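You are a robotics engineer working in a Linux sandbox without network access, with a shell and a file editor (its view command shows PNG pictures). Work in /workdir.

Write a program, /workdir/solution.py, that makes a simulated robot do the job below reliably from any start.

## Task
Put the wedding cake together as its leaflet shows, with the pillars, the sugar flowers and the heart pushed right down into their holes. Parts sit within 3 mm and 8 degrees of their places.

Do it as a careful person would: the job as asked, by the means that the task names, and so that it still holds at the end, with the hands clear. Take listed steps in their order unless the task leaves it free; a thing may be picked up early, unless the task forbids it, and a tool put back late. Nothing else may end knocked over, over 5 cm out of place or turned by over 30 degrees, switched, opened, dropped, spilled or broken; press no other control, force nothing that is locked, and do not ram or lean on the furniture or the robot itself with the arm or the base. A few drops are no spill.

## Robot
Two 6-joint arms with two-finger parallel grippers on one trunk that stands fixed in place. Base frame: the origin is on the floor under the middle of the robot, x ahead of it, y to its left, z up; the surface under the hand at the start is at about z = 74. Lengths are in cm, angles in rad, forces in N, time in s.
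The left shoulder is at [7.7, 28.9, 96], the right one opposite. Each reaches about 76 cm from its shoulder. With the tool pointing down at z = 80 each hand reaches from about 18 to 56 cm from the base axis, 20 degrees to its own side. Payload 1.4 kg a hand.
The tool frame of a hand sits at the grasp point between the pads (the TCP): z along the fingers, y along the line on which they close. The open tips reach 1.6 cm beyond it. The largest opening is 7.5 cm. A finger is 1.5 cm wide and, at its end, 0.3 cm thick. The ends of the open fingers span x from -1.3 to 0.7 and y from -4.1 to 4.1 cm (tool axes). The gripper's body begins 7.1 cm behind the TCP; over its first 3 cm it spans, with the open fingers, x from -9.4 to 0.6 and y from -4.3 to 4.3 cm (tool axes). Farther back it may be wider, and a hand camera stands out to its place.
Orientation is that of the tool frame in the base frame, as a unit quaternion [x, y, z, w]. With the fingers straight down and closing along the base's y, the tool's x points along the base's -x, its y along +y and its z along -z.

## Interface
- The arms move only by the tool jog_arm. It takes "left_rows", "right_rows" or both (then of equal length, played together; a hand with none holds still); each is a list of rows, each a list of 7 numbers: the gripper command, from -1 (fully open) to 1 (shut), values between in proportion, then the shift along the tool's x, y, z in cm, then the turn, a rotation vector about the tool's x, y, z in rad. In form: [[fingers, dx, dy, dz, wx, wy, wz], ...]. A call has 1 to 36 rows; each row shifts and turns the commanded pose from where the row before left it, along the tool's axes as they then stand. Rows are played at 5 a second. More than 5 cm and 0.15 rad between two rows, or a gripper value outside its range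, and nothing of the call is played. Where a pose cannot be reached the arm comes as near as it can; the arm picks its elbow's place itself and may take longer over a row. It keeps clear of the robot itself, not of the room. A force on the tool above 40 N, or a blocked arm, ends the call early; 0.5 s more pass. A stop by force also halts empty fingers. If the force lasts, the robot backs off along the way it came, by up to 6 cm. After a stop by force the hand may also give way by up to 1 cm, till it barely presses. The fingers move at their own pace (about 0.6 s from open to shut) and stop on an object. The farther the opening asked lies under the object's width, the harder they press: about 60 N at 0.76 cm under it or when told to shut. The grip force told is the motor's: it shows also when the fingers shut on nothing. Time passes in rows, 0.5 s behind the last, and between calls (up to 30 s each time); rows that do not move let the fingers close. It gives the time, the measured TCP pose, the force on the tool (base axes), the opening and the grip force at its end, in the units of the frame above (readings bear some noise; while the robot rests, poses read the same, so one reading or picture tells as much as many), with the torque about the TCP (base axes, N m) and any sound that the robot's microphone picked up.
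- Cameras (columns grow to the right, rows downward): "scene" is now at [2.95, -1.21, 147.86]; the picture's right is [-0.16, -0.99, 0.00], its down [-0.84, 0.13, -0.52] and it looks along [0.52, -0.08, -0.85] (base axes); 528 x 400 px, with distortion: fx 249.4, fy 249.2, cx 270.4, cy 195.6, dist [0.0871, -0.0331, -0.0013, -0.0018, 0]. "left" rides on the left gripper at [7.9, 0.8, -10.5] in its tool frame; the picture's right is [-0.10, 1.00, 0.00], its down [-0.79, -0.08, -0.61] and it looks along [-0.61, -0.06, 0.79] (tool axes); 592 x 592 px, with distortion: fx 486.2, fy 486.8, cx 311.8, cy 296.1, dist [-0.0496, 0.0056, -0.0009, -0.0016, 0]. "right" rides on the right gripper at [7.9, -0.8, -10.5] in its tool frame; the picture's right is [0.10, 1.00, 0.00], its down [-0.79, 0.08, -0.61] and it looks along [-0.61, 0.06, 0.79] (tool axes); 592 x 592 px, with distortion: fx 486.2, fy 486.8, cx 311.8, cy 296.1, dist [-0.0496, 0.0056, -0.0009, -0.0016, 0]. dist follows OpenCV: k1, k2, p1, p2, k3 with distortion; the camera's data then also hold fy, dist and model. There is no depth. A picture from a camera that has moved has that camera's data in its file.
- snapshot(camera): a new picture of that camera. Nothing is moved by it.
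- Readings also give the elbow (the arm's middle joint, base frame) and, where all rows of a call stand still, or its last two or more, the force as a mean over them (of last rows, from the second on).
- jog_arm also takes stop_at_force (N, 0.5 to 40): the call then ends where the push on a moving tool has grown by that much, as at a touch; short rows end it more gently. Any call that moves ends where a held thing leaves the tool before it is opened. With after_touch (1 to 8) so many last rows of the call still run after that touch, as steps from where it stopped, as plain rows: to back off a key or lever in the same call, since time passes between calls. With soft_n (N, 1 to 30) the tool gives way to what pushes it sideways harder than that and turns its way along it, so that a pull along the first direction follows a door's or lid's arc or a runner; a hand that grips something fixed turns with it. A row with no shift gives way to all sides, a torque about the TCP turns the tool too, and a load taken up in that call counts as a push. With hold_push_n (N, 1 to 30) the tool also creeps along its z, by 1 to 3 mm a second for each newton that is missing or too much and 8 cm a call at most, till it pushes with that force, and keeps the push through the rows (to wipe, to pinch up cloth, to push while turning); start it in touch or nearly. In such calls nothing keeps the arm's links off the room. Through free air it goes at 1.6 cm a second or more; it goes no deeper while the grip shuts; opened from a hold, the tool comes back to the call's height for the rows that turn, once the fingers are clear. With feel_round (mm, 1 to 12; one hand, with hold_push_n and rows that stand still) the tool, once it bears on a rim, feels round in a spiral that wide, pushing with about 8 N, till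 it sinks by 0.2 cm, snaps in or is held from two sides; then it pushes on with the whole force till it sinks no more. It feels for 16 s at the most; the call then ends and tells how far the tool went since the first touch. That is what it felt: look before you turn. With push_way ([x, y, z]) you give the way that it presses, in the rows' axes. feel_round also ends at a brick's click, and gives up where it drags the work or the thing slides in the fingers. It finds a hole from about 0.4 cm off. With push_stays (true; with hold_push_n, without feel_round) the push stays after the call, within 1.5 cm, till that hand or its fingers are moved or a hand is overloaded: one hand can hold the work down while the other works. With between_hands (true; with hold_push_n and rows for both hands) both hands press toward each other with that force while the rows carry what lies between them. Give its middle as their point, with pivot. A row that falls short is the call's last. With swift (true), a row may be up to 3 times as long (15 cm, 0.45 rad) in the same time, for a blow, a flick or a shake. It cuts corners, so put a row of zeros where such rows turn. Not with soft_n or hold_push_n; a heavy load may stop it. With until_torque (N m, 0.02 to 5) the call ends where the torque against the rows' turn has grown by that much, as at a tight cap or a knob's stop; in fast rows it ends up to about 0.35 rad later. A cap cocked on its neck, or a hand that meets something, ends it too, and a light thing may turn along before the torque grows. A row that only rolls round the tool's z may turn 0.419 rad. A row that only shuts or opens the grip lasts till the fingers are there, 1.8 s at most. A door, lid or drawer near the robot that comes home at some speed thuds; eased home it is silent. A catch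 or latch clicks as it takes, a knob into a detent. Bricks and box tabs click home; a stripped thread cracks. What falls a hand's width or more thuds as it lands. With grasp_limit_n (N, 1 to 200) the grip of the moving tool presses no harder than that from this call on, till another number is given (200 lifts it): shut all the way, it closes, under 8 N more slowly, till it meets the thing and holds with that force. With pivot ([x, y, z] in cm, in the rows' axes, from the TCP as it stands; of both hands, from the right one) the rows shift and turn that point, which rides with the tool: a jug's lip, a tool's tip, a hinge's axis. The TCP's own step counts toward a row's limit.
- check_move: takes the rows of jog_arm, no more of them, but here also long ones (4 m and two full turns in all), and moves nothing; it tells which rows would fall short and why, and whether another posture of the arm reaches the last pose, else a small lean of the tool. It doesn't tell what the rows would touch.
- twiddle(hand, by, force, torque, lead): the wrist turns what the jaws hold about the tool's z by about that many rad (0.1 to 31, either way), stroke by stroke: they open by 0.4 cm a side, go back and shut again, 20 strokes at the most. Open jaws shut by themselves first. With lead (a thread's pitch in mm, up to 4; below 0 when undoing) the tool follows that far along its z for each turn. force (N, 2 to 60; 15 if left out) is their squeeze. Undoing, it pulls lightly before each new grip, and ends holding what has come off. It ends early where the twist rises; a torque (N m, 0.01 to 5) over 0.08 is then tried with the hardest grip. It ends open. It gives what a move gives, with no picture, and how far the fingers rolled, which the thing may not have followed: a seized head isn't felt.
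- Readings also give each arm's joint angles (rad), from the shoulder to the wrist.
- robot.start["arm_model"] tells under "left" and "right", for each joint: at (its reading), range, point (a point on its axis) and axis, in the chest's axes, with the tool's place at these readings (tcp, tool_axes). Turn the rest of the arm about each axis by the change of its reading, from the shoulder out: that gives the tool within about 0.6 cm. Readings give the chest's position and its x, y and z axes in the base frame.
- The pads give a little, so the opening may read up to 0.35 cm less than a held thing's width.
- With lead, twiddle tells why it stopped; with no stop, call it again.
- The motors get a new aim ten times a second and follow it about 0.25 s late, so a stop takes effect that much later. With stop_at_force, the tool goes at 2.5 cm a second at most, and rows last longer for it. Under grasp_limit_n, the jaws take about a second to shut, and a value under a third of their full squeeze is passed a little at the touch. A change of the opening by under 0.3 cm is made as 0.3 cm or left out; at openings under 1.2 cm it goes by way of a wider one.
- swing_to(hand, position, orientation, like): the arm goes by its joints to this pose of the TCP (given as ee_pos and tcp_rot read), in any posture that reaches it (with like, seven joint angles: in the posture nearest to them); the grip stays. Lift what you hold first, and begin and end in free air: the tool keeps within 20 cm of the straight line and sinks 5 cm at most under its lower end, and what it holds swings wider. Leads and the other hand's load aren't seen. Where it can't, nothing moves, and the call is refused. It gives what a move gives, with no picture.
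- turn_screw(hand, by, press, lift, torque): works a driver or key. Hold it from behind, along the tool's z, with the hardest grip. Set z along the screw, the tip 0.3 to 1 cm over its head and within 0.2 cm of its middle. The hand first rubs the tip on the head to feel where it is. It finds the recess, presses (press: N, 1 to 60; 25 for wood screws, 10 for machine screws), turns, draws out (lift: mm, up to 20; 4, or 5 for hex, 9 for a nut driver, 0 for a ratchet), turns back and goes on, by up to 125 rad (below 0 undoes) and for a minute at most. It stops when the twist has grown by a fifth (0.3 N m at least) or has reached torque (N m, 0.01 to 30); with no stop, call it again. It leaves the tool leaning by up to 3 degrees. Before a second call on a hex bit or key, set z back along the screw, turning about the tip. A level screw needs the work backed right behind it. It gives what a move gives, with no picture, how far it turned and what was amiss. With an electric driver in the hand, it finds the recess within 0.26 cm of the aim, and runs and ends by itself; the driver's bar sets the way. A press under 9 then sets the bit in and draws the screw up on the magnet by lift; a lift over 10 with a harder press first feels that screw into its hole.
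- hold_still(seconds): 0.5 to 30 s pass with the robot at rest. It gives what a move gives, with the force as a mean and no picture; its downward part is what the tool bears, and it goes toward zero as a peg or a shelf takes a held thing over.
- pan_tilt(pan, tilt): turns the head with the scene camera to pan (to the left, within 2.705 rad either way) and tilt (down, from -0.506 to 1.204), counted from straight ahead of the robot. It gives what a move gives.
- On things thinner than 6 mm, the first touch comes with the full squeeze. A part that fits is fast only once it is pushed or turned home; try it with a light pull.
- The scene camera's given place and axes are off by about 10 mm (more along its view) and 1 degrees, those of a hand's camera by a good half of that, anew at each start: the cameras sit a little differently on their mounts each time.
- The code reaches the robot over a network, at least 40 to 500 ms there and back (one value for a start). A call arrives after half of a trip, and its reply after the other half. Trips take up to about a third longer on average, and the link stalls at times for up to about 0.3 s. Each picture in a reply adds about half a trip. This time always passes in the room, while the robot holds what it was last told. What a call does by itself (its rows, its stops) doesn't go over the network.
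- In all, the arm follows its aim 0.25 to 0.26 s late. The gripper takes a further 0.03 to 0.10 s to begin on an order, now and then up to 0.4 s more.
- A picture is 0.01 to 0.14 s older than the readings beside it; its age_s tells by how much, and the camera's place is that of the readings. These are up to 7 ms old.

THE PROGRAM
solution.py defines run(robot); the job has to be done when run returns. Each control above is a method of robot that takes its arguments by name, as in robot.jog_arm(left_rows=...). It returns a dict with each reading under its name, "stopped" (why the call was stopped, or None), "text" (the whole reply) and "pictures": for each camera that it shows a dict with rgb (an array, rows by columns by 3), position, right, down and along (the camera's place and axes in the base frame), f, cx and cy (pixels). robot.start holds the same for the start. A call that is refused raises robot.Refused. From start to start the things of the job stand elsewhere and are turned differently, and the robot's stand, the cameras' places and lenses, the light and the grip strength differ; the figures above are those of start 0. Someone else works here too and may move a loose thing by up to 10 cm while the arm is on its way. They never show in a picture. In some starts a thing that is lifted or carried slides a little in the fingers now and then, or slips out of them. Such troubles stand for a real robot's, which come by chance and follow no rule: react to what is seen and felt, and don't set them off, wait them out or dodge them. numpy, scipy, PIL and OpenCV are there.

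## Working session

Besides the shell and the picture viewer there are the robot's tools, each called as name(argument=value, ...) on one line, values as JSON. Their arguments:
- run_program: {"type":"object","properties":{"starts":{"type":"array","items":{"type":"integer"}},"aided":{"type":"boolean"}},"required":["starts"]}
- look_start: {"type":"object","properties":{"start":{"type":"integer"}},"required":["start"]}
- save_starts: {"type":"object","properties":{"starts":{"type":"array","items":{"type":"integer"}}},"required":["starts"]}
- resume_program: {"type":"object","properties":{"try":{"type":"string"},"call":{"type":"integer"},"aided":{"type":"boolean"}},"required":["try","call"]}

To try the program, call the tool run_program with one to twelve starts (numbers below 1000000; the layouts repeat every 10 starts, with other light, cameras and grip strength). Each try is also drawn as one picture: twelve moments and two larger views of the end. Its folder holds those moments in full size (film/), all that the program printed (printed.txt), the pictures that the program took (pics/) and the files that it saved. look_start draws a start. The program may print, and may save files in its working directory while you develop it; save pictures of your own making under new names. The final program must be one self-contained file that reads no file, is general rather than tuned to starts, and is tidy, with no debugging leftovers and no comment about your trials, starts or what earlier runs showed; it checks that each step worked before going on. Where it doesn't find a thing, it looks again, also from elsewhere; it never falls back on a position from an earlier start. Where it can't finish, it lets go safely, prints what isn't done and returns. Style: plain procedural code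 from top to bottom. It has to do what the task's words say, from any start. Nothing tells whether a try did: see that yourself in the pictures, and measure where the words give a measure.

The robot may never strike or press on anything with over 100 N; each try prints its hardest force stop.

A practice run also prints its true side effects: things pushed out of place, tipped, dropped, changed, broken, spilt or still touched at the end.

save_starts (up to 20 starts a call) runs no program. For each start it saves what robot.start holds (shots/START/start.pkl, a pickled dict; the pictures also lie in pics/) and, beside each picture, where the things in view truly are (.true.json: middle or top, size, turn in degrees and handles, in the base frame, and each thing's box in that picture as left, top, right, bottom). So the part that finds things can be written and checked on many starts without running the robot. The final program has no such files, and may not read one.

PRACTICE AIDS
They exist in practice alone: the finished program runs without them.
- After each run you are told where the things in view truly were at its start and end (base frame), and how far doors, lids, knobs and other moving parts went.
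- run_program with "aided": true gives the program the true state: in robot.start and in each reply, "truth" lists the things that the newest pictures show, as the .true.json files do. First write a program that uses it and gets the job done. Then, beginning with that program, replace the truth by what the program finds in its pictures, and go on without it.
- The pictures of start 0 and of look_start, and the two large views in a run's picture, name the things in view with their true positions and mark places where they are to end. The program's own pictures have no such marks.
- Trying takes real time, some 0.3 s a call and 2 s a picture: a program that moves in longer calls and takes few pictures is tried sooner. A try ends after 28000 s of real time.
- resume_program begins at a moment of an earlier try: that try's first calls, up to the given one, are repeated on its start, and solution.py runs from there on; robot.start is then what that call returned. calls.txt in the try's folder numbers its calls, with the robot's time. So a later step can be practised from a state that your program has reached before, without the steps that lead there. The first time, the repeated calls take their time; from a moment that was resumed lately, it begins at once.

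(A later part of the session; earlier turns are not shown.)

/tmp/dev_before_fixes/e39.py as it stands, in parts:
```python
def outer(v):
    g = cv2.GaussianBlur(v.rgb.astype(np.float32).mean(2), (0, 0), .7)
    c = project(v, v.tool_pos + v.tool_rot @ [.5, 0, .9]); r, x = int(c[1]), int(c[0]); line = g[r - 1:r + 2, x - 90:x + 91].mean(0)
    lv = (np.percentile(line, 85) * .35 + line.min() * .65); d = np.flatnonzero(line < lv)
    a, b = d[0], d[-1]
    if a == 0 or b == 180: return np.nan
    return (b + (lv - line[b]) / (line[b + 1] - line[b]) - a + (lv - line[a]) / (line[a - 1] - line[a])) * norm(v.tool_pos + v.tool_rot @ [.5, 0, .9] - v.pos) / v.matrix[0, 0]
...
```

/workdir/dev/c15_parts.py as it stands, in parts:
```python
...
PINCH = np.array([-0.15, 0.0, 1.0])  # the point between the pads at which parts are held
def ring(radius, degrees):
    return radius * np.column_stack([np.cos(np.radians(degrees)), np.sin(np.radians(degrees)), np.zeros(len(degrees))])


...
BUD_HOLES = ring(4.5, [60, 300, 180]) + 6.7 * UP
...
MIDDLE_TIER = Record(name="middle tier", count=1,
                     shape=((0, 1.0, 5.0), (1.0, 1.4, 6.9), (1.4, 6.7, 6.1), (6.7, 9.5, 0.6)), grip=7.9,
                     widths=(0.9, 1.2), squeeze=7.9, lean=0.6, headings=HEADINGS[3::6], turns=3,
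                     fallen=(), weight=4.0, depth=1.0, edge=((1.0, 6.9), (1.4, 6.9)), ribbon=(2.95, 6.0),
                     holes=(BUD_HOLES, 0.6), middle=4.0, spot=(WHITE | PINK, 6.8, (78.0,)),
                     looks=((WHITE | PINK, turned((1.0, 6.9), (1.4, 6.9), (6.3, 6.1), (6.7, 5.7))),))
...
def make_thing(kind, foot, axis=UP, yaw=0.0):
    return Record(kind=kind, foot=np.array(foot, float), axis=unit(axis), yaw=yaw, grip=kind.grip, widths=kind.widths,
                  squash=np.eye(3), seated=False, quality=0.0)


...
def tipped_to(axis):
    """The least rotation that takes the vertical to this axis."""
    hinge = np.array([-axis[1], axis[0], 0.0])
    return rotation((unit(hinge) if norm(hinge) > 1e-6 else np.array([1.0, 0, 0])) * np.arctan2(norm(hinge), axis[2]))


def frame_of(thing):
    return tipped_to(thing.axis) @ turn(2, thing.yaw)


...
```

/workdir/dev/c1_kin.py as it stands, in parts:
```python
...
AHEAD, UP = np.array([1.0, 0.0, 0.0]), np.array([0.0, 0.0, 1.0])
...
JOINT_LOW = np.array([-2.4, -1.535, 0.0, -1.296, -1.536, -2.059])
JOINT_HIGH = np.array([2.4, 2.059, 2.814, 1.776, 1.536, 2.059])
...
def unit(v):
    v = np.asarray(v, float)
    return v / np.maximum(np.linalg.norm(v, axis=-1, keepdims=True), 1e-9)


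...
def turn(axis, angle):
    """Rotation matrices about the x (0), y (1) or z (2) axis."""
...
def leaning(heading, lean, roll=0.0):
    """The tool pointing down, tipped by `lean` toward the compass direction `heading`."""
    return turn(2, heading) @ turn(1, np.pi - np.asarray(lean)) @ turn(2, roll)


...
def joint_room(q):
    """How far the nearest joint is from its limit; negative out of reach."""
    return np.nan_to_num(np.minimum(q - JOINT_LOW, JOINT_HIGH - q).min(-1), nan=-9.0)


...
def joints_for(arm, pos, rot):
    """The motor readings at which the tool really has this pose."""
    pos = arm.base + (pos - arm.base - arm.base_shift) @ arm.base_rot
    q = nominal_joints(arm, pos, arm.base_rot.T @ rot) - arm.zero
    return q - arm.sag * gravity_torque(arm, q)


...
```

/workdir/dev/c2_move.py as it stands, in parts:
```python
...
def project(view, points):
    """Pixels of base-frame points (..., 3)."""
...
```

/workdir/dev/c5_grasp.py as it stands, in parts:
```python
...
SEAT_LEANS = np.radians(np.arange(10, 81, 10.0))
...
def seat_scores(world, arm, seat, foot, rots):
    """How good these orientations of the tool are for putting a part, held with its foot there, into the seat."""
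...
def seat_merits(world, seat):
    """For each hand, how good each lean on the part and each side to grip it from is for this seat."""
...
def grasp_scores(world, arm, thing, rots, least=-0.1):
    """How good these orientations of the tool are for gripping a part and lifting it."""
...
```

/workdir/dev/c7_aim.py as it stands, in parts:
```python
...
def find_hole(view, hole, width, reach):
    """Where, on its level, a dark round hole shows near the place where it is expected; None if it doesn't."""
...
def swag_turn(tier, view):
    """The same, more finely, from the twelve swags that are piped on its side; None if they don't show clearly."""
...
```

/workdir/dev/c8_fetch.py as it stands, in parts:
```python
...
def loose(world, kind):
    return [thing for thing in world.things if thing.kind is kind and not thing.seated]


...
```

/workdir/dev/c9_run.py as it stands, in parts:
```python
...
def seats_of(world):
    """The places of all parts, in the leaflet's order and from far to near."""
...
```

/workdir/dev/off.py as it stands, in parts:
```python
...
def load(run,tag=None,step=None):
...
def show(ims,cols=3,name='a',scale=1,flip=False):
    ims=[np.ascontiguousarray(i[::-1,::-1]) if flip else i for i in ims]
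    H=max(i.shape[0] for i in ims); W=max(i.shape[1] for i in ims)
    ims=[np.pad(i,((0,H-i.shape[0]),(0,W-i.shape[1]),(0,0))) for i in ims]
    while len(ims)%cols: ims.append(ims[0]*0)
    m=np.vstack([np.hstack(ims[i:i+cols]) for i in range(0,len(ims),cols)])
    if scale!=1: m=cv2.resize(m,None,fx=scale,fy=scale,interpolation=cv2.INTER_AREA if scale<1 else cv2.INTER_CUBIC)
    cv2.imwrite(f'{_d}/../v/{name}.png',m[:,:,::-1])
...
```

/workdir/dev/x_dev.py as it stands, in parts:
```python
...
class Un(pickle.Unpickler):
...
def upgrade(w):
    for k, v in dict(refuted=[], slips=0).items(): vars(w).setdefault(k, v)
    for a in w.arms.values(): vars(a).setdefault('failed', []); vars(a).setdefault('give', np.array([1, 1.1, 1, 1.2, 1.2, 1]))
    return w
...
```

```bash
cd /workdir; sed -n 1,40p dev/off.py | cut -c1-200; dev/o <<'E'
ims=[]
for r in ('068_start51','068_start54','068_start56','068_start50'):
    V=load(r,'tier',13); S=load(r,'sits',13)
    for v in (V[-4], V[-1], S[0]):
        c=project(v,np.array([*(v.thing[1] if hasattr(v,'thing') else S[0].thing[1])[:2],87.7])).astype(int)
        x,y=np.clip(c[0]-190,0,212),np.clip(c[1]-130,0,372)
        ims.append(v.rgb[y:y+220,x:x+380])
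show(ims,3,scale=1.4)
E
```

```text
import sys,pickle,os
_d=os.path.dirname(os.path.abspath(__file__))
import glob as _g
for _f in [_d+'/c1_kin.py',_d+'/c15_parts.py']+sorted(_g.glob(_d+'/c[2-9]*_*.py'),key=lambda f:f.replace('_','!'))+[_d+'/x_dev.py']: exec(compile(open(_f).read(),_f,'exec'))
np.set_printoptions(precision=2,suppress=True,linewidth=200)
_st=pickle.load(open(_d+'/../shots/0/start.pkl','rb'))
def records(run):
    f=open(f'{_d}/../runs/{run}/log.pkl','rb')
    while True:
        try: d=pickle.load(f)
        except EOFError: return
        yield from d if isinstance(d,list) else [d]
def load(run,tag=None,step=None):
    out=[]
    for d in records(run):
        if tag and d['tag'] not in tag.split() or step is not None and d['step'] not in np.atleast_1d(step): continue
        v=Record(**d); v.rgb=cv2.imdecode(v.png,1)
        if 'step' in d: v.rgb=np.ascontiguousarray(v.rgb[...,::-1])
        v.arm=None; v.colours=None
        if v.hand: v.arm=make_arm(_st,v.hand); set_errors(v.arm,v.errors); v.arm.table_colour=getattr(v,'table',None)
        out.append(v)
    return out
def show(ims,cols=3,name='a',scale=1,flip=False):
    ims=[np.ascontiguousarray(i[::-1,::-1]) if flip else i for i in ims]
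    H=max(i.shape[0] for i in ims); W=max(i.shape[1] for i in ims)
    ims=[np.pad(i,((0,H-i.shape[0]),(0,W-i.shape[1]),(0,0))) for i in ims]
    while len(ims)%cols: ims.append(ims[0]*0)
    m=np.vstack([np.hstack(ims[i:i+cols]) for i in range(0,len(ims),cols)])
    if scale!=1: m=cv2.resize(m,None,fx=scale,fy=scale,interpolation=cv2.INTER_AREA if scale<1 else cv2.INTER_CUBIC)
    cv2.imwrite(f'{_d}/../v/{name}.png',m[:,:,::-1])
RUNS=['032_start%d'%s for s in (20,21,22,23,24)]+['031_start15']+['032_start%d'%s for s in (26,27,28,29)]
def scene(run):
    V=load(run); a,b,cake=pickle.load(open(f'{_d}/../runs/{run}/cal2.pkl','rb')); T=[]
    for v in V[1:]: set_errors(v.arm,a if v.hand=='left' else b); place_view(v)
    for v in V:
        for t in v.truth or []:
            if not any(u['name']==t['name'] and norm(np.subtract(u['centre'],t['centre']))<.5 for u in T): T.append(dict(t))
    c=[t for t in T if t['name']=='bottom cake tier'][0]; a=cake[2]-np.radians(c['yaw']+90); c0=np.array([*c['centre'][:2],0])
    for t in T: t['p']=turn(2,a)@(t['centre']-c0)+[*cake[:2],0]; t['a']=np.radians(t['yaw'])+a
    return V[1:],cake,T,V[0]
```

View /workdir/v/a.png

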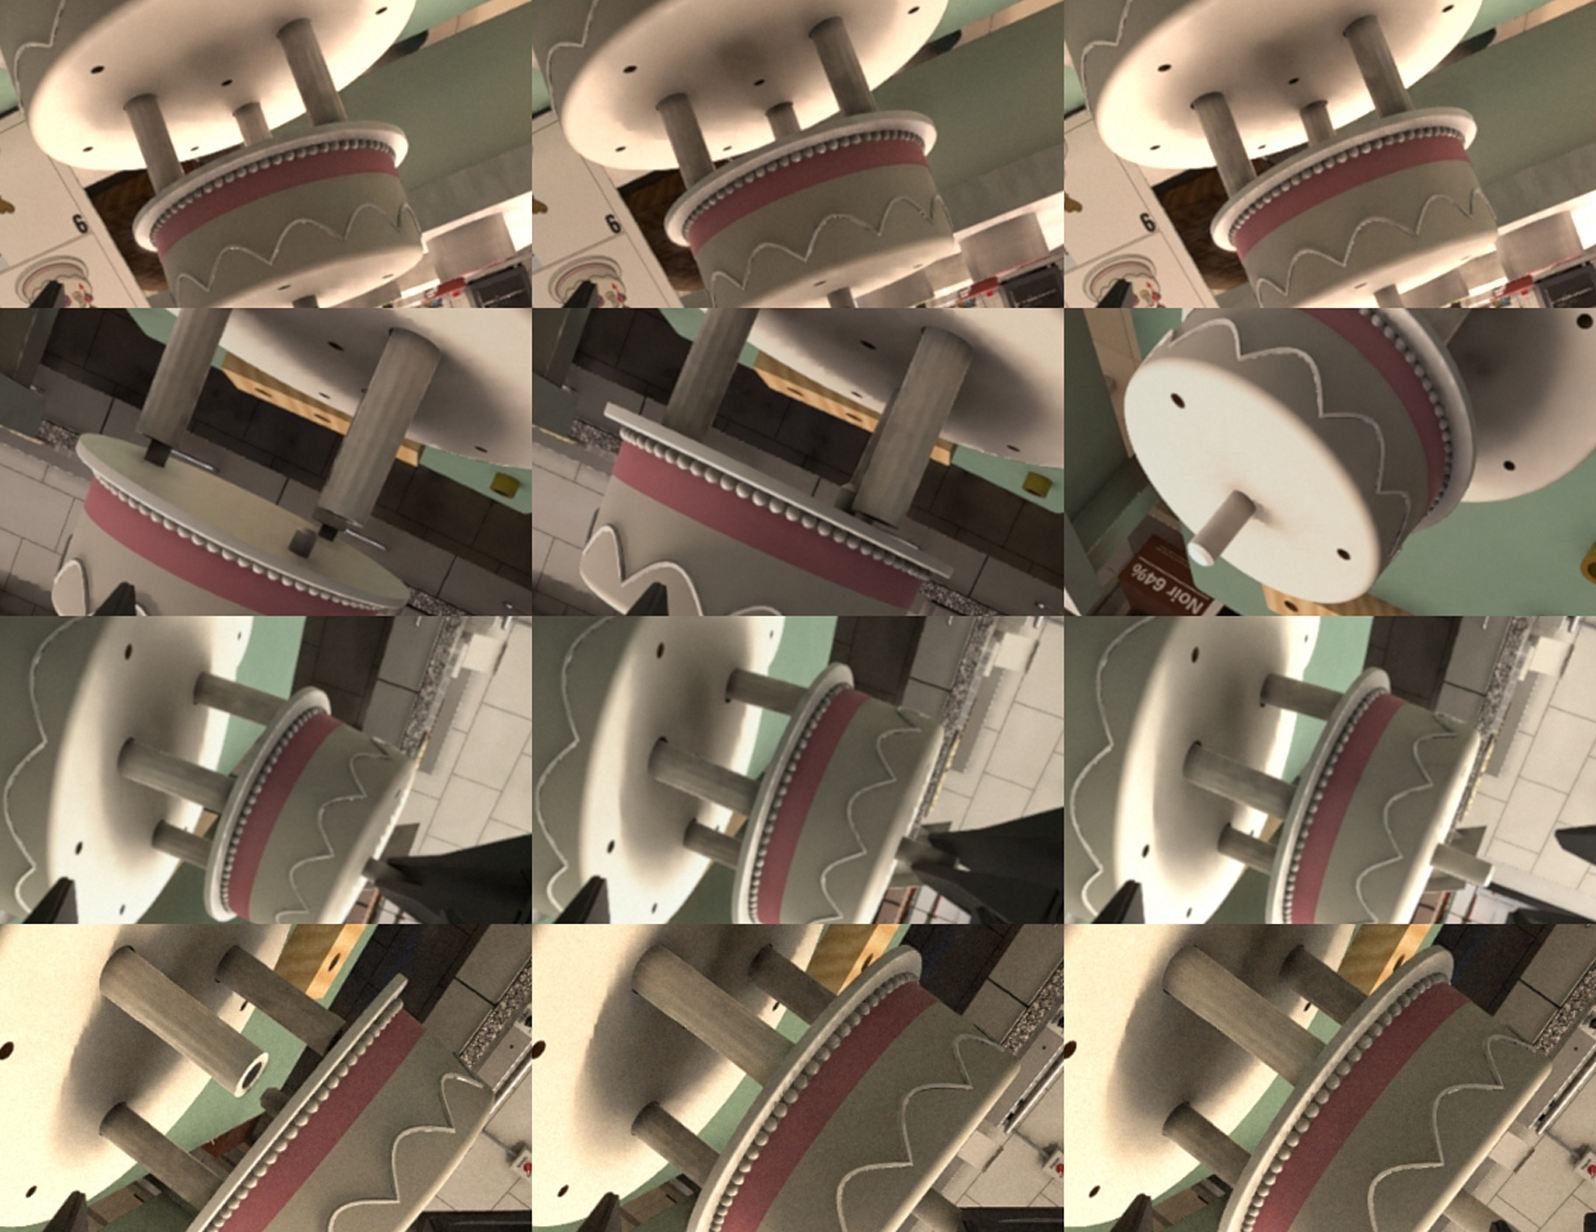

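```bash
cd /workdir; dev/o <<'E'
for r in ('068_start51','068_start54','068_start56','068_start52','068_start55'):
    for tag in ('last','lifted','yaw'):
        v=load(r,tag,13)[-1 if tag!='yaw' else 0]
        t=[t for t in v.truth if 'middle' in t['name']]
        print(r,tag,'gap',v.gap,'closing',round(np.degrees(np.arctan2(v.tool_rot[1,1],v.tool_rot[0,1]))%180),t and {k:x for k,x in t[0].items() if k not in('name','box')})
ims=[]
for r in ('068_start51','068_start54','068_start56'):
    ims+=[load(r,'last',13)[-1].rgb, load(r,'lifted',13)[0].rgb]
show(ims[0::2]+ims[1::2],3,scale=.8)
E
```

```text
068_start51 last gap 2.58 closing 177 {'centre': [45.4, 5.6, 91.8], 'size': [13.8, 13.8, 9.5], 'yaw': 156.0, 'tilt': 3, 'foot_top_z': [86.6, 97.0]}
068_start51 lifted gap 2.59 closing 176 {'centre': [45.4, 5.6, 91.8], 'size': [13.8, 13.8, 9.5], 'yaw': 155.0, 'tilt': 2, 'foot_top_z': [86.6, 96.9]}
068_start51 yaw gap 0.98 closing 180 {'centre': [44.5, 5.0, 94.5], 'size': [13.8, 13.8, 9.5], 'yaw': 153.0, 'tilt': 9, 'foot_top_z': [88.3, 100.7]}
068_start54 last gap 2.7 closing 116 {'centre': [58.5, 23.3, 78.7], 'size': [13.8, 13.8, 9.5], 'yaw': 86.0, 'tilt': 0, 'foot_top_z': [74.0, 83.5]}
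068_start54 lifted gap 0.94 closing 116 {'centre': [58.4, 23.3, 80.5], 'size': [13.8, 13.8, 9.5], 'yaw': 88.0, 'tilt': 0, 'foot_top_z': [75.7, 85.3]}
068_start54 yaw gap 0.94 closing 58 {'centre': [58.4, 1.8, 94.0], 'size': [13.8, 13.8, 9.5], 'yaw': 31.0, 'tilt': 9, 'foot_top_z': [87.9, 100.1]}
068_start56 last gap 2.56 closing 31 {'centre': [63.0, 28.4, 78.7], 'size': [13.8, 13.8, 9.5], 'yaw': -179.0, 'tilt': 0, 'foot_top_z': [74.0, 83.5]}
068_start56 lifted gap 0.97 closing 31 {'centre': [62.8, 28.3, 80.3], 'size': [13.8, 13.8, 9.5], 'yaw': -177.0, 'tilt': 1, 'foot_top_z': [75.4, 85.1]}
068_start56 yaw gap 0.97 closing 120 {'centre': [49.2, 5.8, 94.5], 'size': [13.8, 13.8, 9.5], 'yaw': -88.0, 'tilt': 2, 'foot_top_z': [89.5, 99.6]}
068_start52 last gap 2.59 closing 134 {'centre': [54.3, 17.5, 78.7], 'size': [13.8, 13.8, 9.5], 'yaw': -75.0, 'tilt': 0, 'foot_top_z': [74.0, 83.5]}
068_start52 lifted gap 0.94 closing 134 {'centre': [54.5, 17.3, 80.6], 'size': [13.8, 13.8, 9.5], 'yaw': -74.0, 'tilt': 0, 'foot_top_z': [75.8, 85.4]}
068_start52 yaw gap 0.94 closing 180 {'centre': [44.3, -5.3, 94.1], 'size': [13.8, 13.8, 9.5], 'yaw': 157.0, 'tilt': 9, 'foot_top_z': [87.9, 100.2]}
068_start55 last gap 2.62 closing 143 {'centre': [58.8, 17.4, 78.7], 'size': [13.8, 13.8, 9.5], 'yaw': -6.0, 'tilt': 0, 'foot_top_z': [74.0, 83.5]}
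068_start55 lifted gap 1.03 closing 143 {'centre': [58.5, 17.5, 81.6], 'size': [13.8, 13.8, 9.5], 'yaw': -7.0, 'tilt': 0, 'foot_top_z': [76.8, 86.3]}
068_start55 yaw gap 1.03 closing 59 {'centre': [41.5, -4.6, 94.4], 'size': [13.8, 13.8, 9.5], 'yaw': -92.0, 'tilt': 9, 'foot_top_z': [88.2, 100.5]}
```

View /workdir/v/a.png

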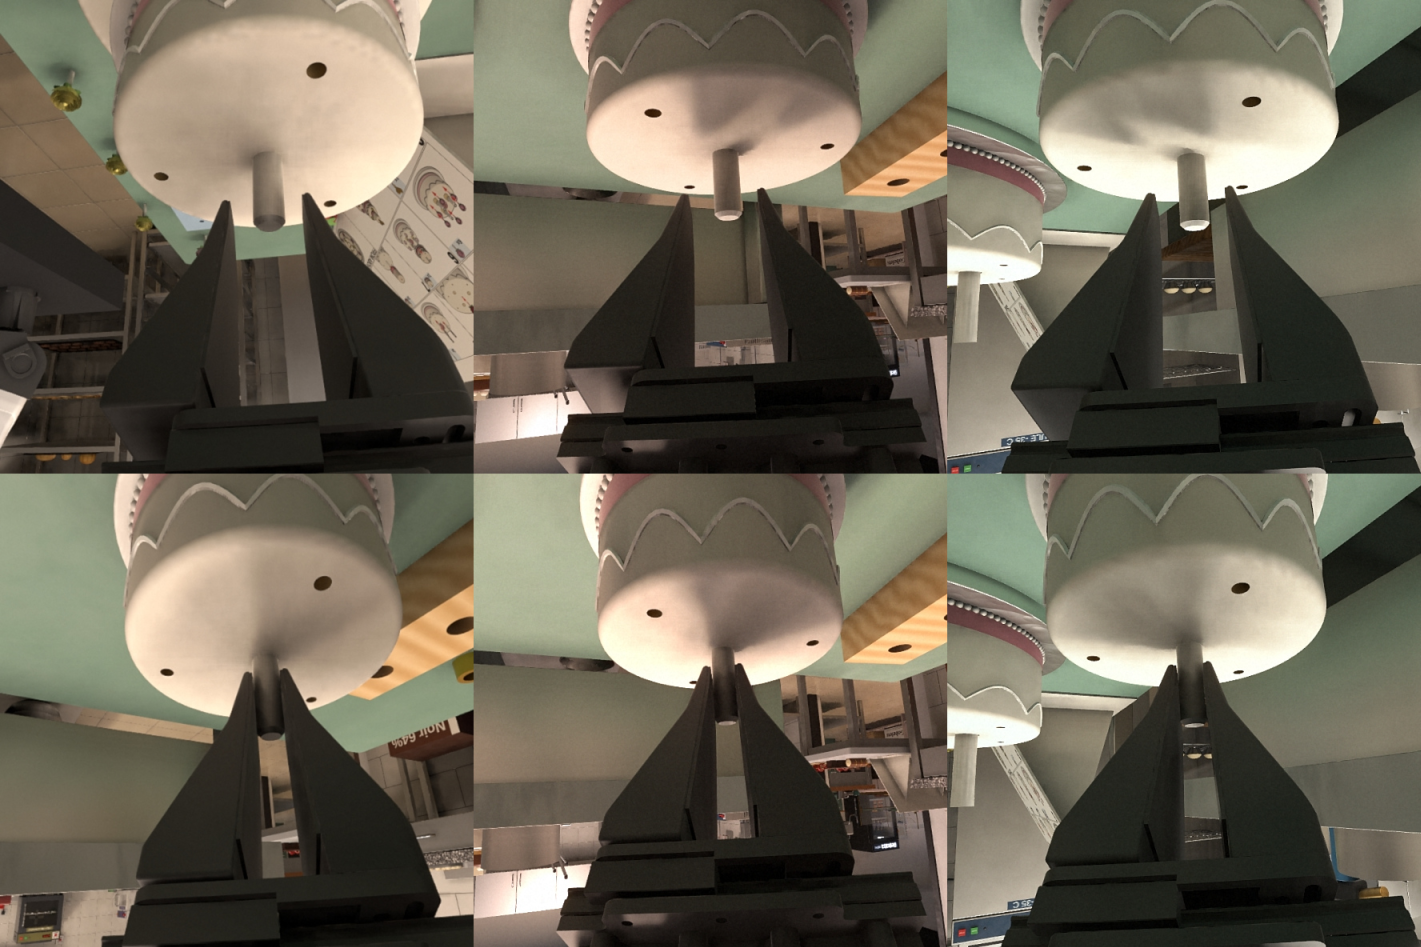

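```bash
cd /workdir; dev/o <<'E'
import glob
for d in sorted(glob.glob('runs/06[68]*')):
    r=d.split('/')[-1]
    try: L=load(r,'last lifted',13)
    except Exception as e: continue
    k=[i for i,v in enumerate(L) if v.tag=='lifted']
    if not k: continue
    a,b=L[k[0]-1],L[k[0]]
    foot,yaw=a.thing[1],a.thing[3]
    H=foot+BUD_HOLES@turn(2,yaw).T
    A=[find_hole(a,h,.6,.7) for h in H]
    grip=foot+7.9*UP
    # lifted: tier moves with the tool
    R0=a.tool_rot; fr=R0.T@turn(2,yaw); 
    t=make_thing(MIDDLE_TIER,b.tool_pos+b.tool_rot@(PINCH+[0,0,.12]-7.9*fr[:,2]),UP,yaw)
    y=b.tool_rot[:,1]; S=np.eye(3)-.14*np.outer(y,y)
    B=[find_hole(b,t.foot+S@h,.6,.9) for h in H-foot]
    if any(x is None for x in A+B): print(r,'miss',[x is None for x in A+B]); continue
    A,B=np.array(A)[:,:2],np.array(B)[:,:2]
    M=np.linalg.lstsq(A-A.mean(0),B-B.mean(0),rcond=None)[0].T
    U,s,Vt=np.linalg.svd(M); R=U@Vt
    cl=np.degrees(np.arctan2(R0[1,1],R0[0,1]))%180
    print(r,'gap %.2f'%b.gap,'closing %.0f'%cl,'min axis %.0f'%(np.degrees(np.arctan2(Vt[1,1],Vt[1,0]))%180),'scales',s,'rot %.1f'%np.degrees(np.arctan2(R[1,0],R[0,0])),'pattern yaw %.0f'%np.degrees(yaw), 'model %.2f'%((b.gap+.03)/1.2))
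E
```

```text
066_start80 gap 0.81 closing 92 min axis 94 scales [1.   0.68] rot 0.3 pattern yaw 33 model 0.70
066_start81 gap 0.95 closing 68 min axis 59 scales [1.17 0.81] rot 2.0 pattern yaw 8 model 0.82
066_start82 gap 0.96 closing 74 min axis 72 scales [1.01 0.81] rot -0.9 pattern yaw 14 model 0.83
066_start83 gap 0.98 closing 79 min axis 74 scales [1.17 0.83] rot 2.1 pattern yaw 19 model 0.84
066_start85 gap 0.86 closing 83 min axis 83 scales [0.99 0.75] rot 0.0 pattern yaw -37 model 0.74
066_start86 gap 0.87 closing 91 min axis 88 scales [1.01 0.77] rot -0.9 pattern yaw 31 model 0.75
066_start87 gap 0.94 closing 68 min axis 63 scales [1.1  0.72] rot 5.5 pattern yaw 8 model 0.81
066_start88 gap 0.99 closing 32 min axis 14 scales [1.17 0.86] rot 5.1 pattern yaw -29 model 0.85
066_start89 gap 0.99 closing 115 min axis 106 scales [1.11 0.85] rot 3.6 pattern yaw 56 model 0.85
066_start94 gap 0.95 closing 116 min axis 111 scales [1.   0.79] rot 2.0 pattern yaw 56 model 0.82
068_start50 gap 0.84 closing 93 min axis 110 scales [0.89 0.64] rot 0.3 pattern yaw 33 model 0.72
068_start51 gap 0.98 closing 128 min axis 140 scales [1.14 0.84] rot -0.0 pattern yaw 8 model 0.84
068_start52 gap 0.94 closing 134 min axis 130 scales [0.99 0.79] rot 2.0 pattern yaw 14 model 0.81
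068_start53 gap 1.00 closing 139 min axis 132 scales [0.96 0.81] rot 6.3 pattern yaw 19 model 0.86
068_start54 gap 0.94 closing 116 min axis 111 scales [0.99 0.78] rot 2.0 pattern yaw 56 model 0.81
068_start55 gap 1.03 closing 143 min axis 148 scales [1.02 0.88] rot -1.2 pattern yaw -37 model 0.88
068_start56 gap 0.97 closing 31 min axis 15 scales [0.96 0.8 ] rot 3.3 pattern yaw 31 model 0.83
068_start59 gap 0.98 closing 55 min axis 57 scales [1.   0.85] rot 0.2 pattern yaw 55 model 0.84
```

```bash
cd /workdir; dev/o <<'E'
ims=[]
r='068_start54'
V=load(r,'tier',13); S=load(r,'sight',13)
cake=np.array([*load(r,'sits',13)[0].thing[1][:2],88.2])
for v in (V[0],V[1],V[2],S[0],S[2],S[4]):
    c=project(v,cake).astype(int)
    x,y=np.clip(c[0]-160,0,272),np.clip(c[1]-110,0,372)
    im=cv2.resize(v.rgb[y:y+220,x:x+320],None,fx=2.4,fy=2.4,interpolation=cv2.INTER_CUBIC)
    im=np.uint8(255*(im/255)**.6)
    for m in S[0].marks:
        p=(project(v,m+ring(.52,np.arange(0,360,30)))-[x,y]+.5)*2.4
        for q in p: cv2.circle(im,tuple(q.astype(int)),1,(255,0,0),-1)
    ims.append(im[::-1,::-1])
show(ims,2)
E
```

```text
(no output)
```

View /workdir/v/a.png

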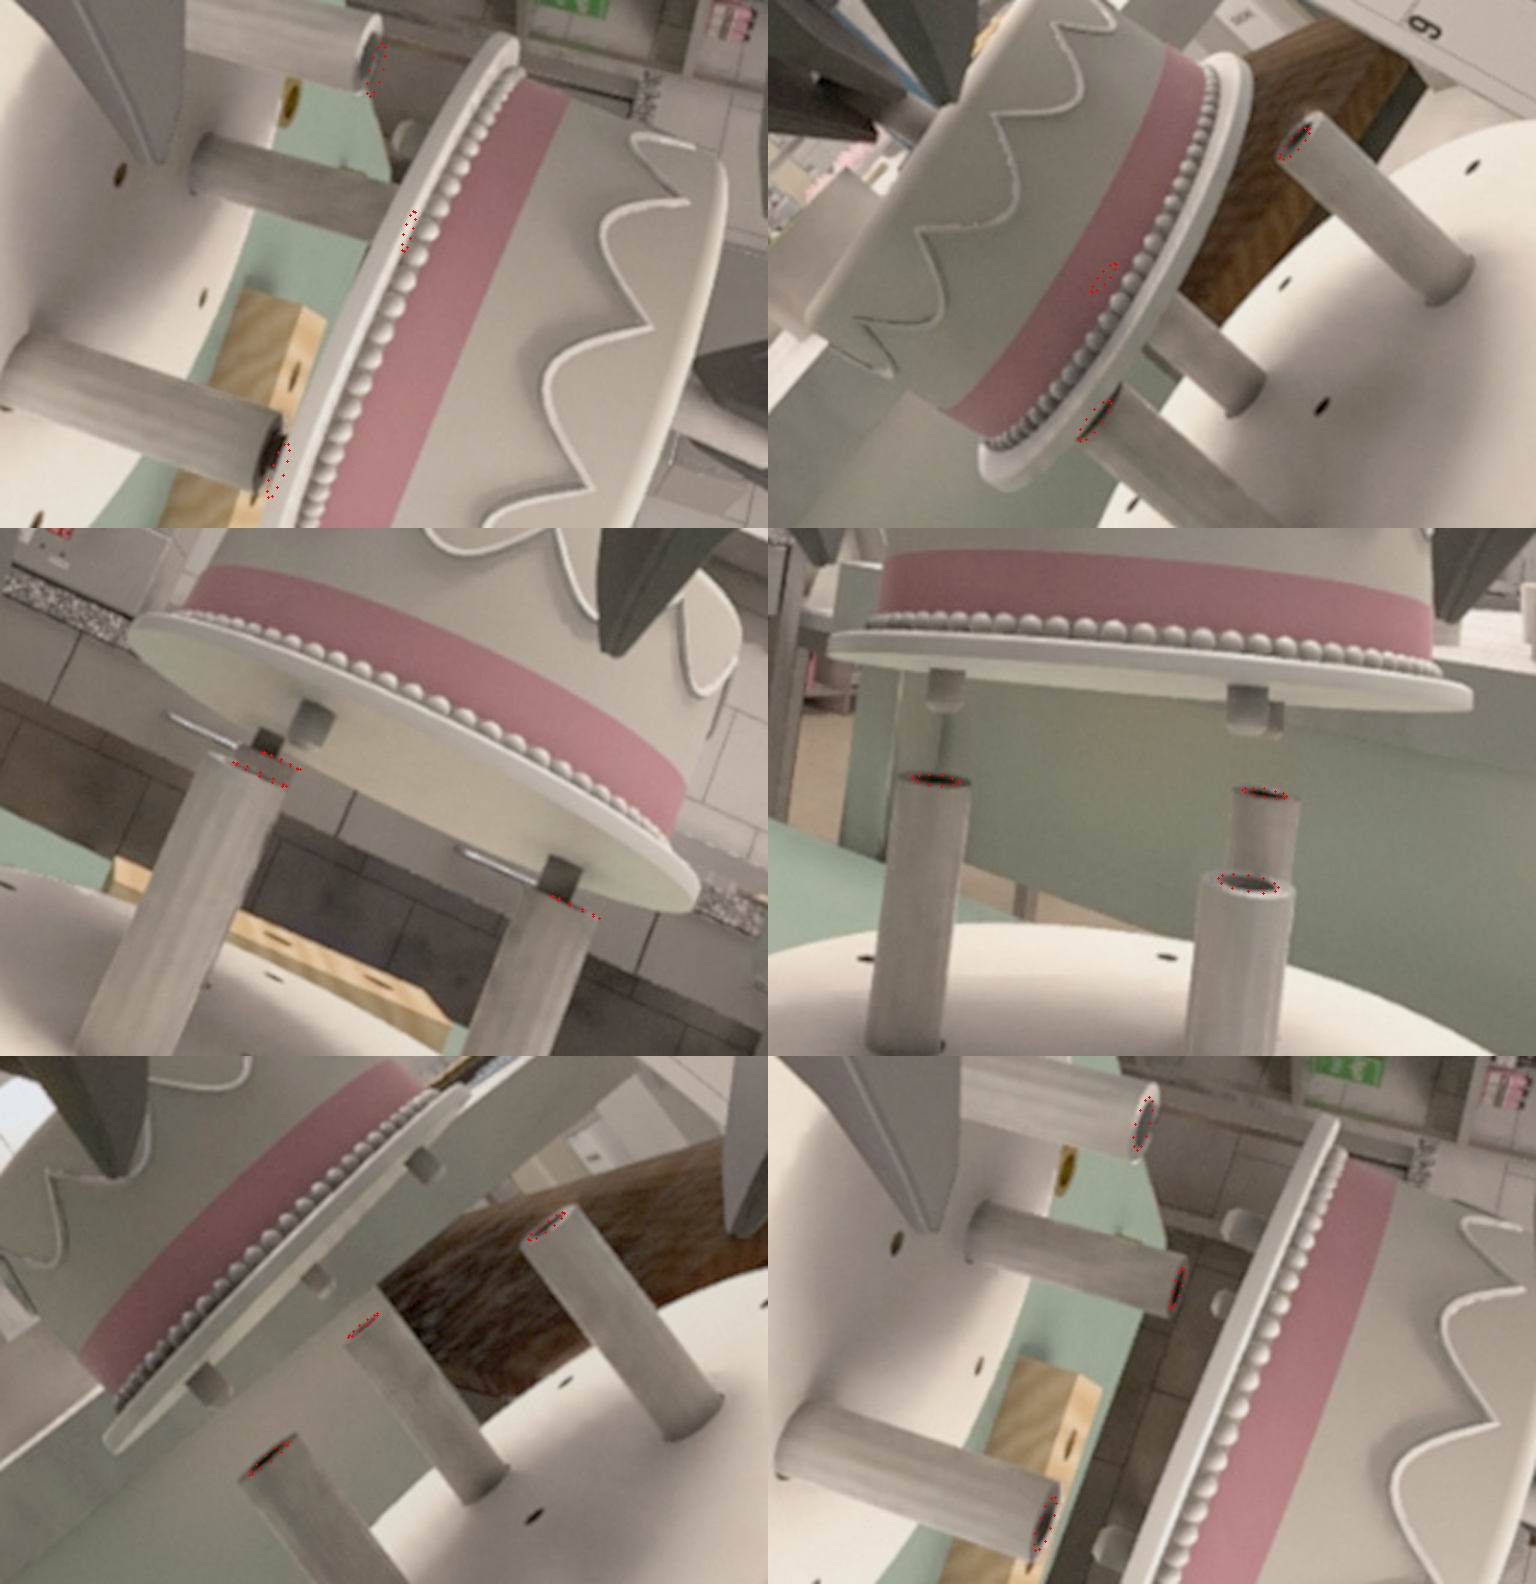

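```bash
cd /workdir; dev/o <<'E'
ims=[]
for r,ks in (('068_start54',(0,1,2,5)),('068_start51',(0,1)),('068_start52',(0,1))):
  S=load(r,'sight',13)
  for v in [S[k] for k in ks]:
    t=make_thing(MIDDLE_TIER,v.fit[0],v.fit[1],v.guess[3]); t.squash=v.squash
    off=swag_turn(t,v); t.yaw+=off or 0
    c=project(v,t.foot).astype(int)
    x,y=np.clip(c[0]-130,0,332),np.clip(c[1]-100,0,392)
    im=cv2.resize(v.rgb[y:y+200,x:x+260],None,fx=3,fy=3,interpolation=cv2.INTER_CUBIC)
    im=np.uint8(255*(im/255)**.6)
    for m in ring(4.6,[0,120,240]):
        P=t.foot+(m+ring(.4,np.arange(0,360,30))+.1*UP)@frame_of(t).T@t.squash
        for q in (project(v,P)-[x,y]+.5)*3: cv2.circle(im,tuple(q.astype(int)),1,(255,0,0),-1)
    for m in v.marks:
        for q in (project(v,m+ring(.52,np.arange(0,360,30)))-[x,y]+.5)*3: cv2.circle(im,tuple(q.astype(int)),1,(0,0,255),-1)
    ims.append(im[::-1,::-1])
show(ims[:4],2); show(ims[4:],2,name='b')
E
```

```text
(no output)
```

View /workdir/v/a.png

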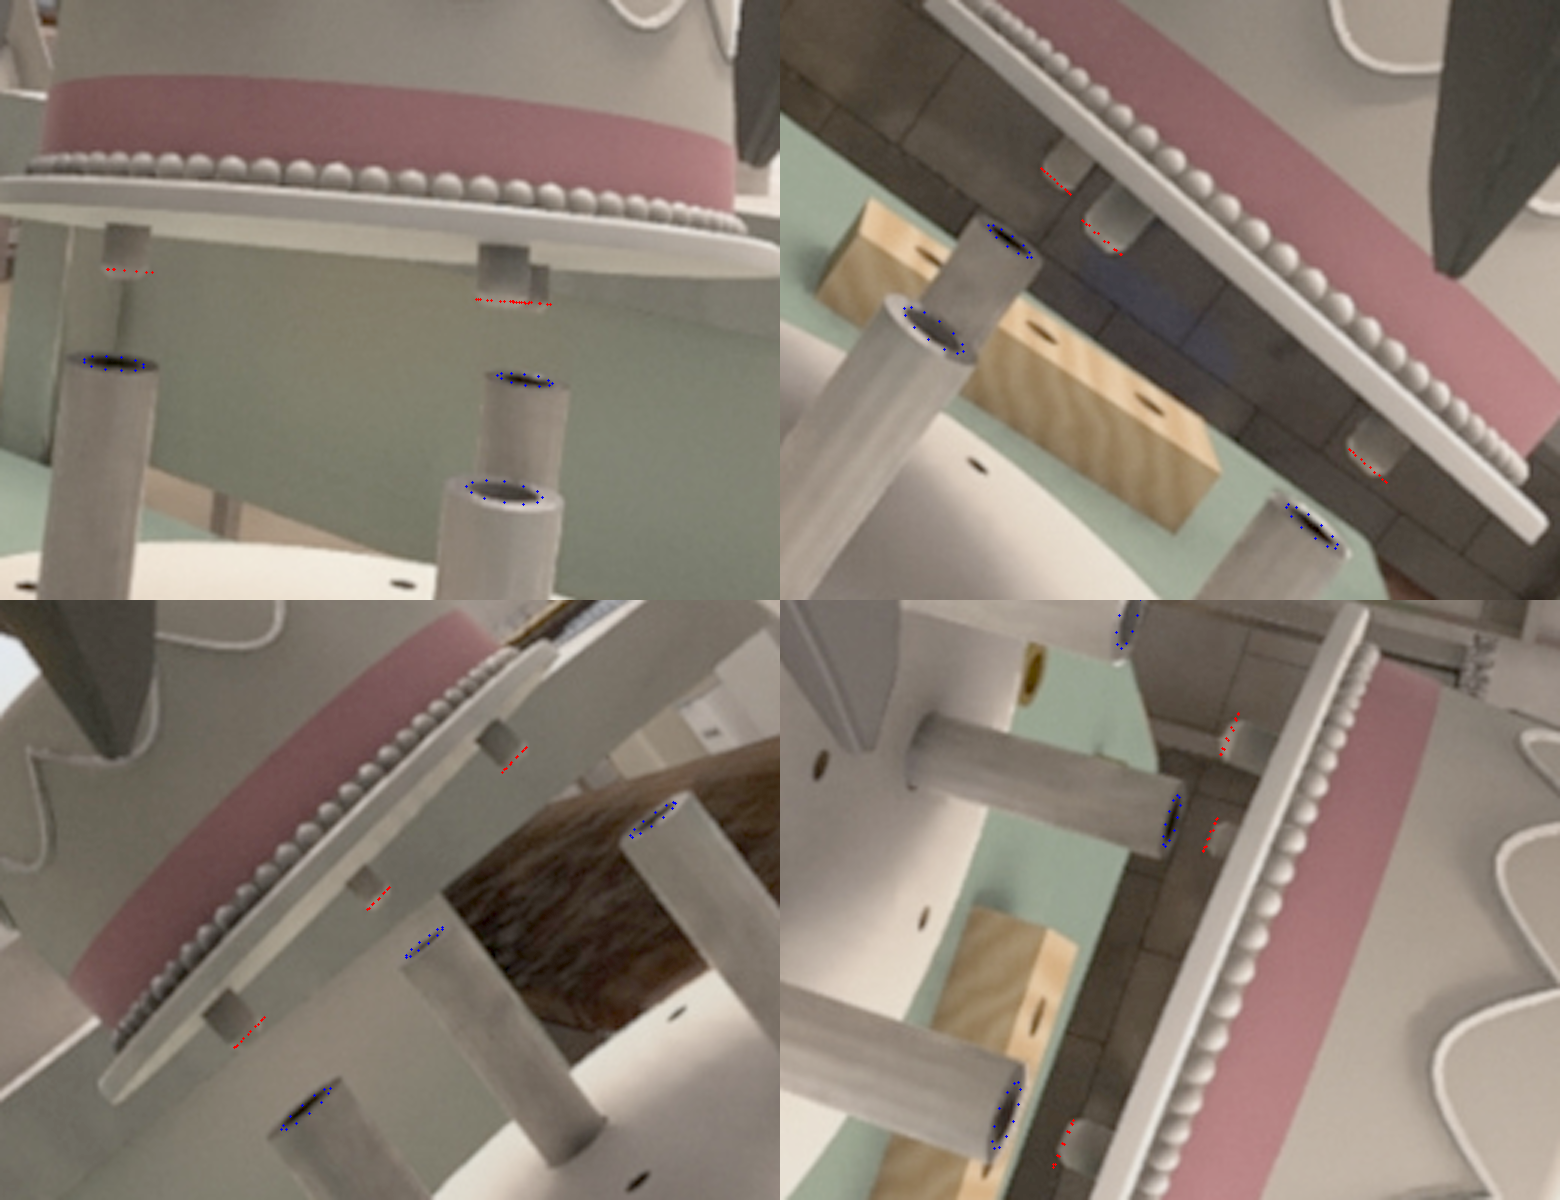

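```bash
cd /workdir; dev/o <<'E'
import glob
for d in sorted(glob.glob('runs/066*'),key=lambda d:d[-1]):
    w=Record(**Un(open(d+'/w13.pkl','rb')).load()[0]); upgrade(w); seat=seats_of(w)[13]
    t=loose(w,MIDDLE_TIER)[0]
    v=[v for v in load(d.split('/')[-1],'last',13)][0]; t.foot,t.yaw=v.thing[1].copy(),v.thing[3]
    print(d[-7:],'cake',w.cake,'tier',t.foot[:2],'yaw %.0f'%np.degrees(t.yaw))
    M=seat_merits(w,seat)
    for h,arm in w.arms.items():
        for j,hd in enumerate(MIDDLE_TIER.headings):
            rots=frame_of(t)@leaning(hd,SEAT_LEANS)
            g=grasp_scores(w,arm,t,rots); tot=g+M[h][:,j]
            if tot.max()<-3: continue
            out=[]
            for i in np.argsort(-tot)[:3]:
                if tot[i]<-3: continue
                R=leaning(w.cake[2]+hd+np.radians([0,120,240]),SEAT_LEANS[i]); foot=PINCH-7.9*R[0,2]
                k=seat_scores(w,arm,seat,foot,R).argmax(); R=R[k]
                low=max(unit(BUD_HOLES*[1,1,0])@turn(2,w.cake[2]).T,key=lambda way:abs(way@R[:,1]))
                Rs=tipped_to(unit(UP+.23*low))@R; p=seat.point+.45*low-Rs@foot
                q=joints_for(arm,p+np.array([1.7*UP,low-.8*UP,-3*low-.8*UP]),Rs)
                out.append('lean %.0f g %.1f m %.1f room %.2f j%d q2 %.2f'%(np.degrees(SEAT_LEANS[i]),g[i],M[h][i,j],joint_room(q).min(),np.minimum(q-JOINT_LOW,JOINT_HIGH-q).min(0).argmin(),q[:,2].min()))
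            print('   ',h[0],'head %.0f'%((np.degrees(t.yaw+hd)+180)%360-180),'seat %.0f'%np.degrees(np.arctan2(R[1,2],R[0,2])),' | '.join(out))
E
```

```text
start80 cake [53.22 -3.26  0.  ] tier [59.71 18.62] yaw 33
    l head -57 seat -90 lean 60 g 4.3 m 1.6 room 0.69 j4 q2 1.00
    l head 3 seat -30 lean 40 g 1.8 m 2.1 room 0.73 j2 q2 0.73 | lean 50 g 1.8 m 2.0 room 1.11 j2 q2 1.11 | lean 60 g 0.8 m 1.8 room 1.37 j2 q2 1.39
start81 cake [46.37  4.54 -0.01] tier [48.95 28.02] yaw 8
    l head 38 seat -91 lean 30 g 4.5 m 2.0 room 0.63 j3 q2 1.14 | lean 40 g 4.4 m 1.9 room 0.78 j3 q2 1.28 | lean 50 g 4.4 m 1.8 room 0.82 j4 q2 1.40
    l head 98 seat -31 lean 20 g 2.3 m 2.0 room 0.29 j3 q2 0.66 | lean 30 g 2.0 m 2.1 room 0.64 j3 q2 1.06
    l head -82 seat -91 lean 30 g 2.2 m 2.0 room 0.63 j3 q2 1.14 | lean 40 g 2.1 m 1.9 room 0.78 j3 q2 1.28 | lean 50 g 2.0 m 1.8 room 0.82 j4 q2 1.40
    l head -22 seat -31 lean 30 g 4.0 m 2.1 room 0.64 j3 q2 1.06 | lean 20 g 4.1 m 2.0 room 0.29 j3 q2 0.66 | lean 40 g 3.9 m 2.1 room 0.97 j3 q2 1.36
    r head 38 seat 29 lean 70 g 4.4 m 1.7 room 0.94 j2 q2 1.82
start82 cake [44.88 -4.69  0.  ] tier [53.66 17.95] yaw 14
    l head 44 seat -90 lean 40 g 4.4 m 2.0 room 0.90 j3 q2 1.11 | lean 50 g 4.3 m 1.8 room 0.89 j4 q2 1.29
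    l head -76 seat -90 lean 40 g 3.0 m 2.0 room 0.90 j3 q2 1.11 | lean 50 g 2.9 m 1.8 room 0.89 j4 q2 1.29 | lean 60 g 2.9 m 1.7 room 0.73 j4 q2 1.44
    l head -16 seat -30 lean 30 g 3.4 m 2.1 room 0.66 j3 q2 0.82 | lean 40 g 3.3 m 2.1 room 1.01 j3 q2 1.17 | lean 50 g 3.3 m 2.0 room 1.29 j2 q2 1.45
start83 cake [45.61 -5.32  0.  ] tier [50.19 17.66] yaw 19
    l head 49 seat -90 lean 40 g 4.4 m 2.0 room 0.85 j3 q2 1.07 | lean 50 g 4.3 m 1.8 room 0.95 j4 q2 1.25 | lean 60 g 3.8 m 1.7 room 0.79 j4 q2 1.41
    l head -71 seat -90 lean 40 g 3.6 m 2.0 room 0.85 j3 q2 1.07 | lean 50 g 3.5 m 1.8 room 0.95 j4 q2 1.25 | lean 60 g 3.5 m 1.7 room 0.79 j4 q2 1.41
    l head -11 seat -30 lean 30 g 2.8 m 2.1 room 0.61 j3 q2 0.77 | lean 40 g 2.7 m 2.1 room 0.96 j3 q2 1.14 | lean 50 g 2.7 m 1.9 room 1.29 j3 q2 1.42
    r head 49 seat 30 lean 40 g 4.2 m 2.1 room 1.02 j3 q2 1.42
start94 cake [57.16  0.96 -0.04] tier [58.13 23.53] yaw 56
    l head -34 seat 28 lean 70 g 4.4 m 1.5 room -9.00 j0 q2 nan
    l head 26 seat -32 lean 40 g 4.1 m 2.0 room 0.47 j2 q2 0.47 | lean 50 g 4.1 m 2.0 room 0.95 j2 q2 0.95 | lean 60 g 4.1 m 1.8 room 1.26 j2 q2 1.26
start85 cake [40.45 -5.14 -0.01] tier [59.1  17.08] yaw -37
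    l head -7 seat -91 lean 30 g 2.3 m 2.0 room 0.65 j3 q2 1.06 | lean 40 g 2.2 m 2.0 room 0.86 j3 q2 1.26 | lean 50 g 2.2 m 1.8 room 0.94 j4 q2 1.43
    l head 53 seat -31 lean 40 g 4.1 m 2.1 room 0.96 j3 q2 1.31 | lean 50 g 4.2 m 1.9 room 1.18 j2 q2 1.56
    l head -67 seat -31 lean 40 g 3.9 m 2.1 room 0.96 j3 q2 1.31 | lean 30 g 3.8 m 2.1 room 0.65 j3 q2 1.01 | lean 50 g 3.8 m 1.9 room 1.18 j2 q2 1.56
start86 cake [48.6   6.12  0.01] tier [62.29 28.44] yaw 31
    l head 61 seat 30 lean 40 g 3.9 m 1.9 room -9.00 j0 q2 nan
    l head -59 seat 30 lean 40 g 4.2 m 1.9 room -9.00 j0 q2 nan | lean 50 g 4.2 m 1.8 room -9.00 j0 q2 nan | lean 60 g 4.2 m 1.6 room 0.29 j3 q2 0.56
    l head 1 seat -30 lean 30 g 1.8 m 2.1 room 0.65 j3 q2 0.95 | lean 40 g 1.8 m 2.1 room 0.99 j3 q2 1.27 | lean 50 g 1.7 m 2.0 room 1.18 j2 q2 1.54
start87 cake [ 50.72 -10.46  -0.01] tier [63.02 11.39] yaw 8
    l head -22 seat -30 lean 50 g 3.9 m 2.0 room 0.97 j2 q2 0.97 | lean 60 g 3.9 m 1.8 room 1.26 j2 q2 1.26 | lean 70 g 3.6 m 1.7 room 1.16 j3 q2 1.48
start88 cake [45.75  0.36  0.  ] tier [60.36 21.58] yaw -29
    l head 1 seat -90 lean 30 g 1.8 m 2.0 room 0.70 j3 q2 1.08 | lean 40 g 1.7 m 2.0 room 0.88 j3 q2 1.24 | lean 50 g 1.7 m 1.8 room 0.84 j4 q2 1.39
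    l head 61 seat -30 lean 40 g 3.9 m 2.1 room 1.03 j3 q2 1.32
    l head -59 seat -30 lean 30 g 4.4 m 2.1 room 0.70 j3 q2 1.01 | lean 40 g 4.3 m 2.1 room 1.03 j3 q2 1.32 | lean 50 g 4.2 m 2.0 room 1.17 j2 q2 1.57
start89 cake [46.43 -0.41 -0.01] tier [49.85 20.58] yaw 56
    l head -94 seat -30 lean 30 g 1.8 m 2.1 room 0.54 j3 q2 0.86 | lean 40 g 1.7 m 2.1 room 0.88 j3 q2 1.20 | lean 50 g 1.7 m 2.0 room 1.21 j3 q2 1.48
    l head -34 seat -90 lean 40 g 4.4 m 2.0 room 0.73 j3 q2 1.12 | lean 50 g 4.4 m 1.8 room 0.86 j4 q2 1.27 | lean 60 g 4.4 m 1.7 room 0.68 j4 q2 1.40
    l head 26 seat -30 lean 30 g 4.2 m 2.1 room 0.54 j3 q2 0.86 | lean 40 g 4.1 m 2.1 room 0.88 j3 q2 1.20 | lean 50 g 4.0 m 2.0 room 1.21 j3 q2 1.48
    r head 26 seat 90 lean 50 g 4.0 m 1.8 room 0.87 j4 q2 1.39 | lean 60 g 4.1 m 1.7 room 0.69 j4 q2 1.52 | lean 70 g 4.1 m 1.5 room 0.52 j4 q2 1.64
```

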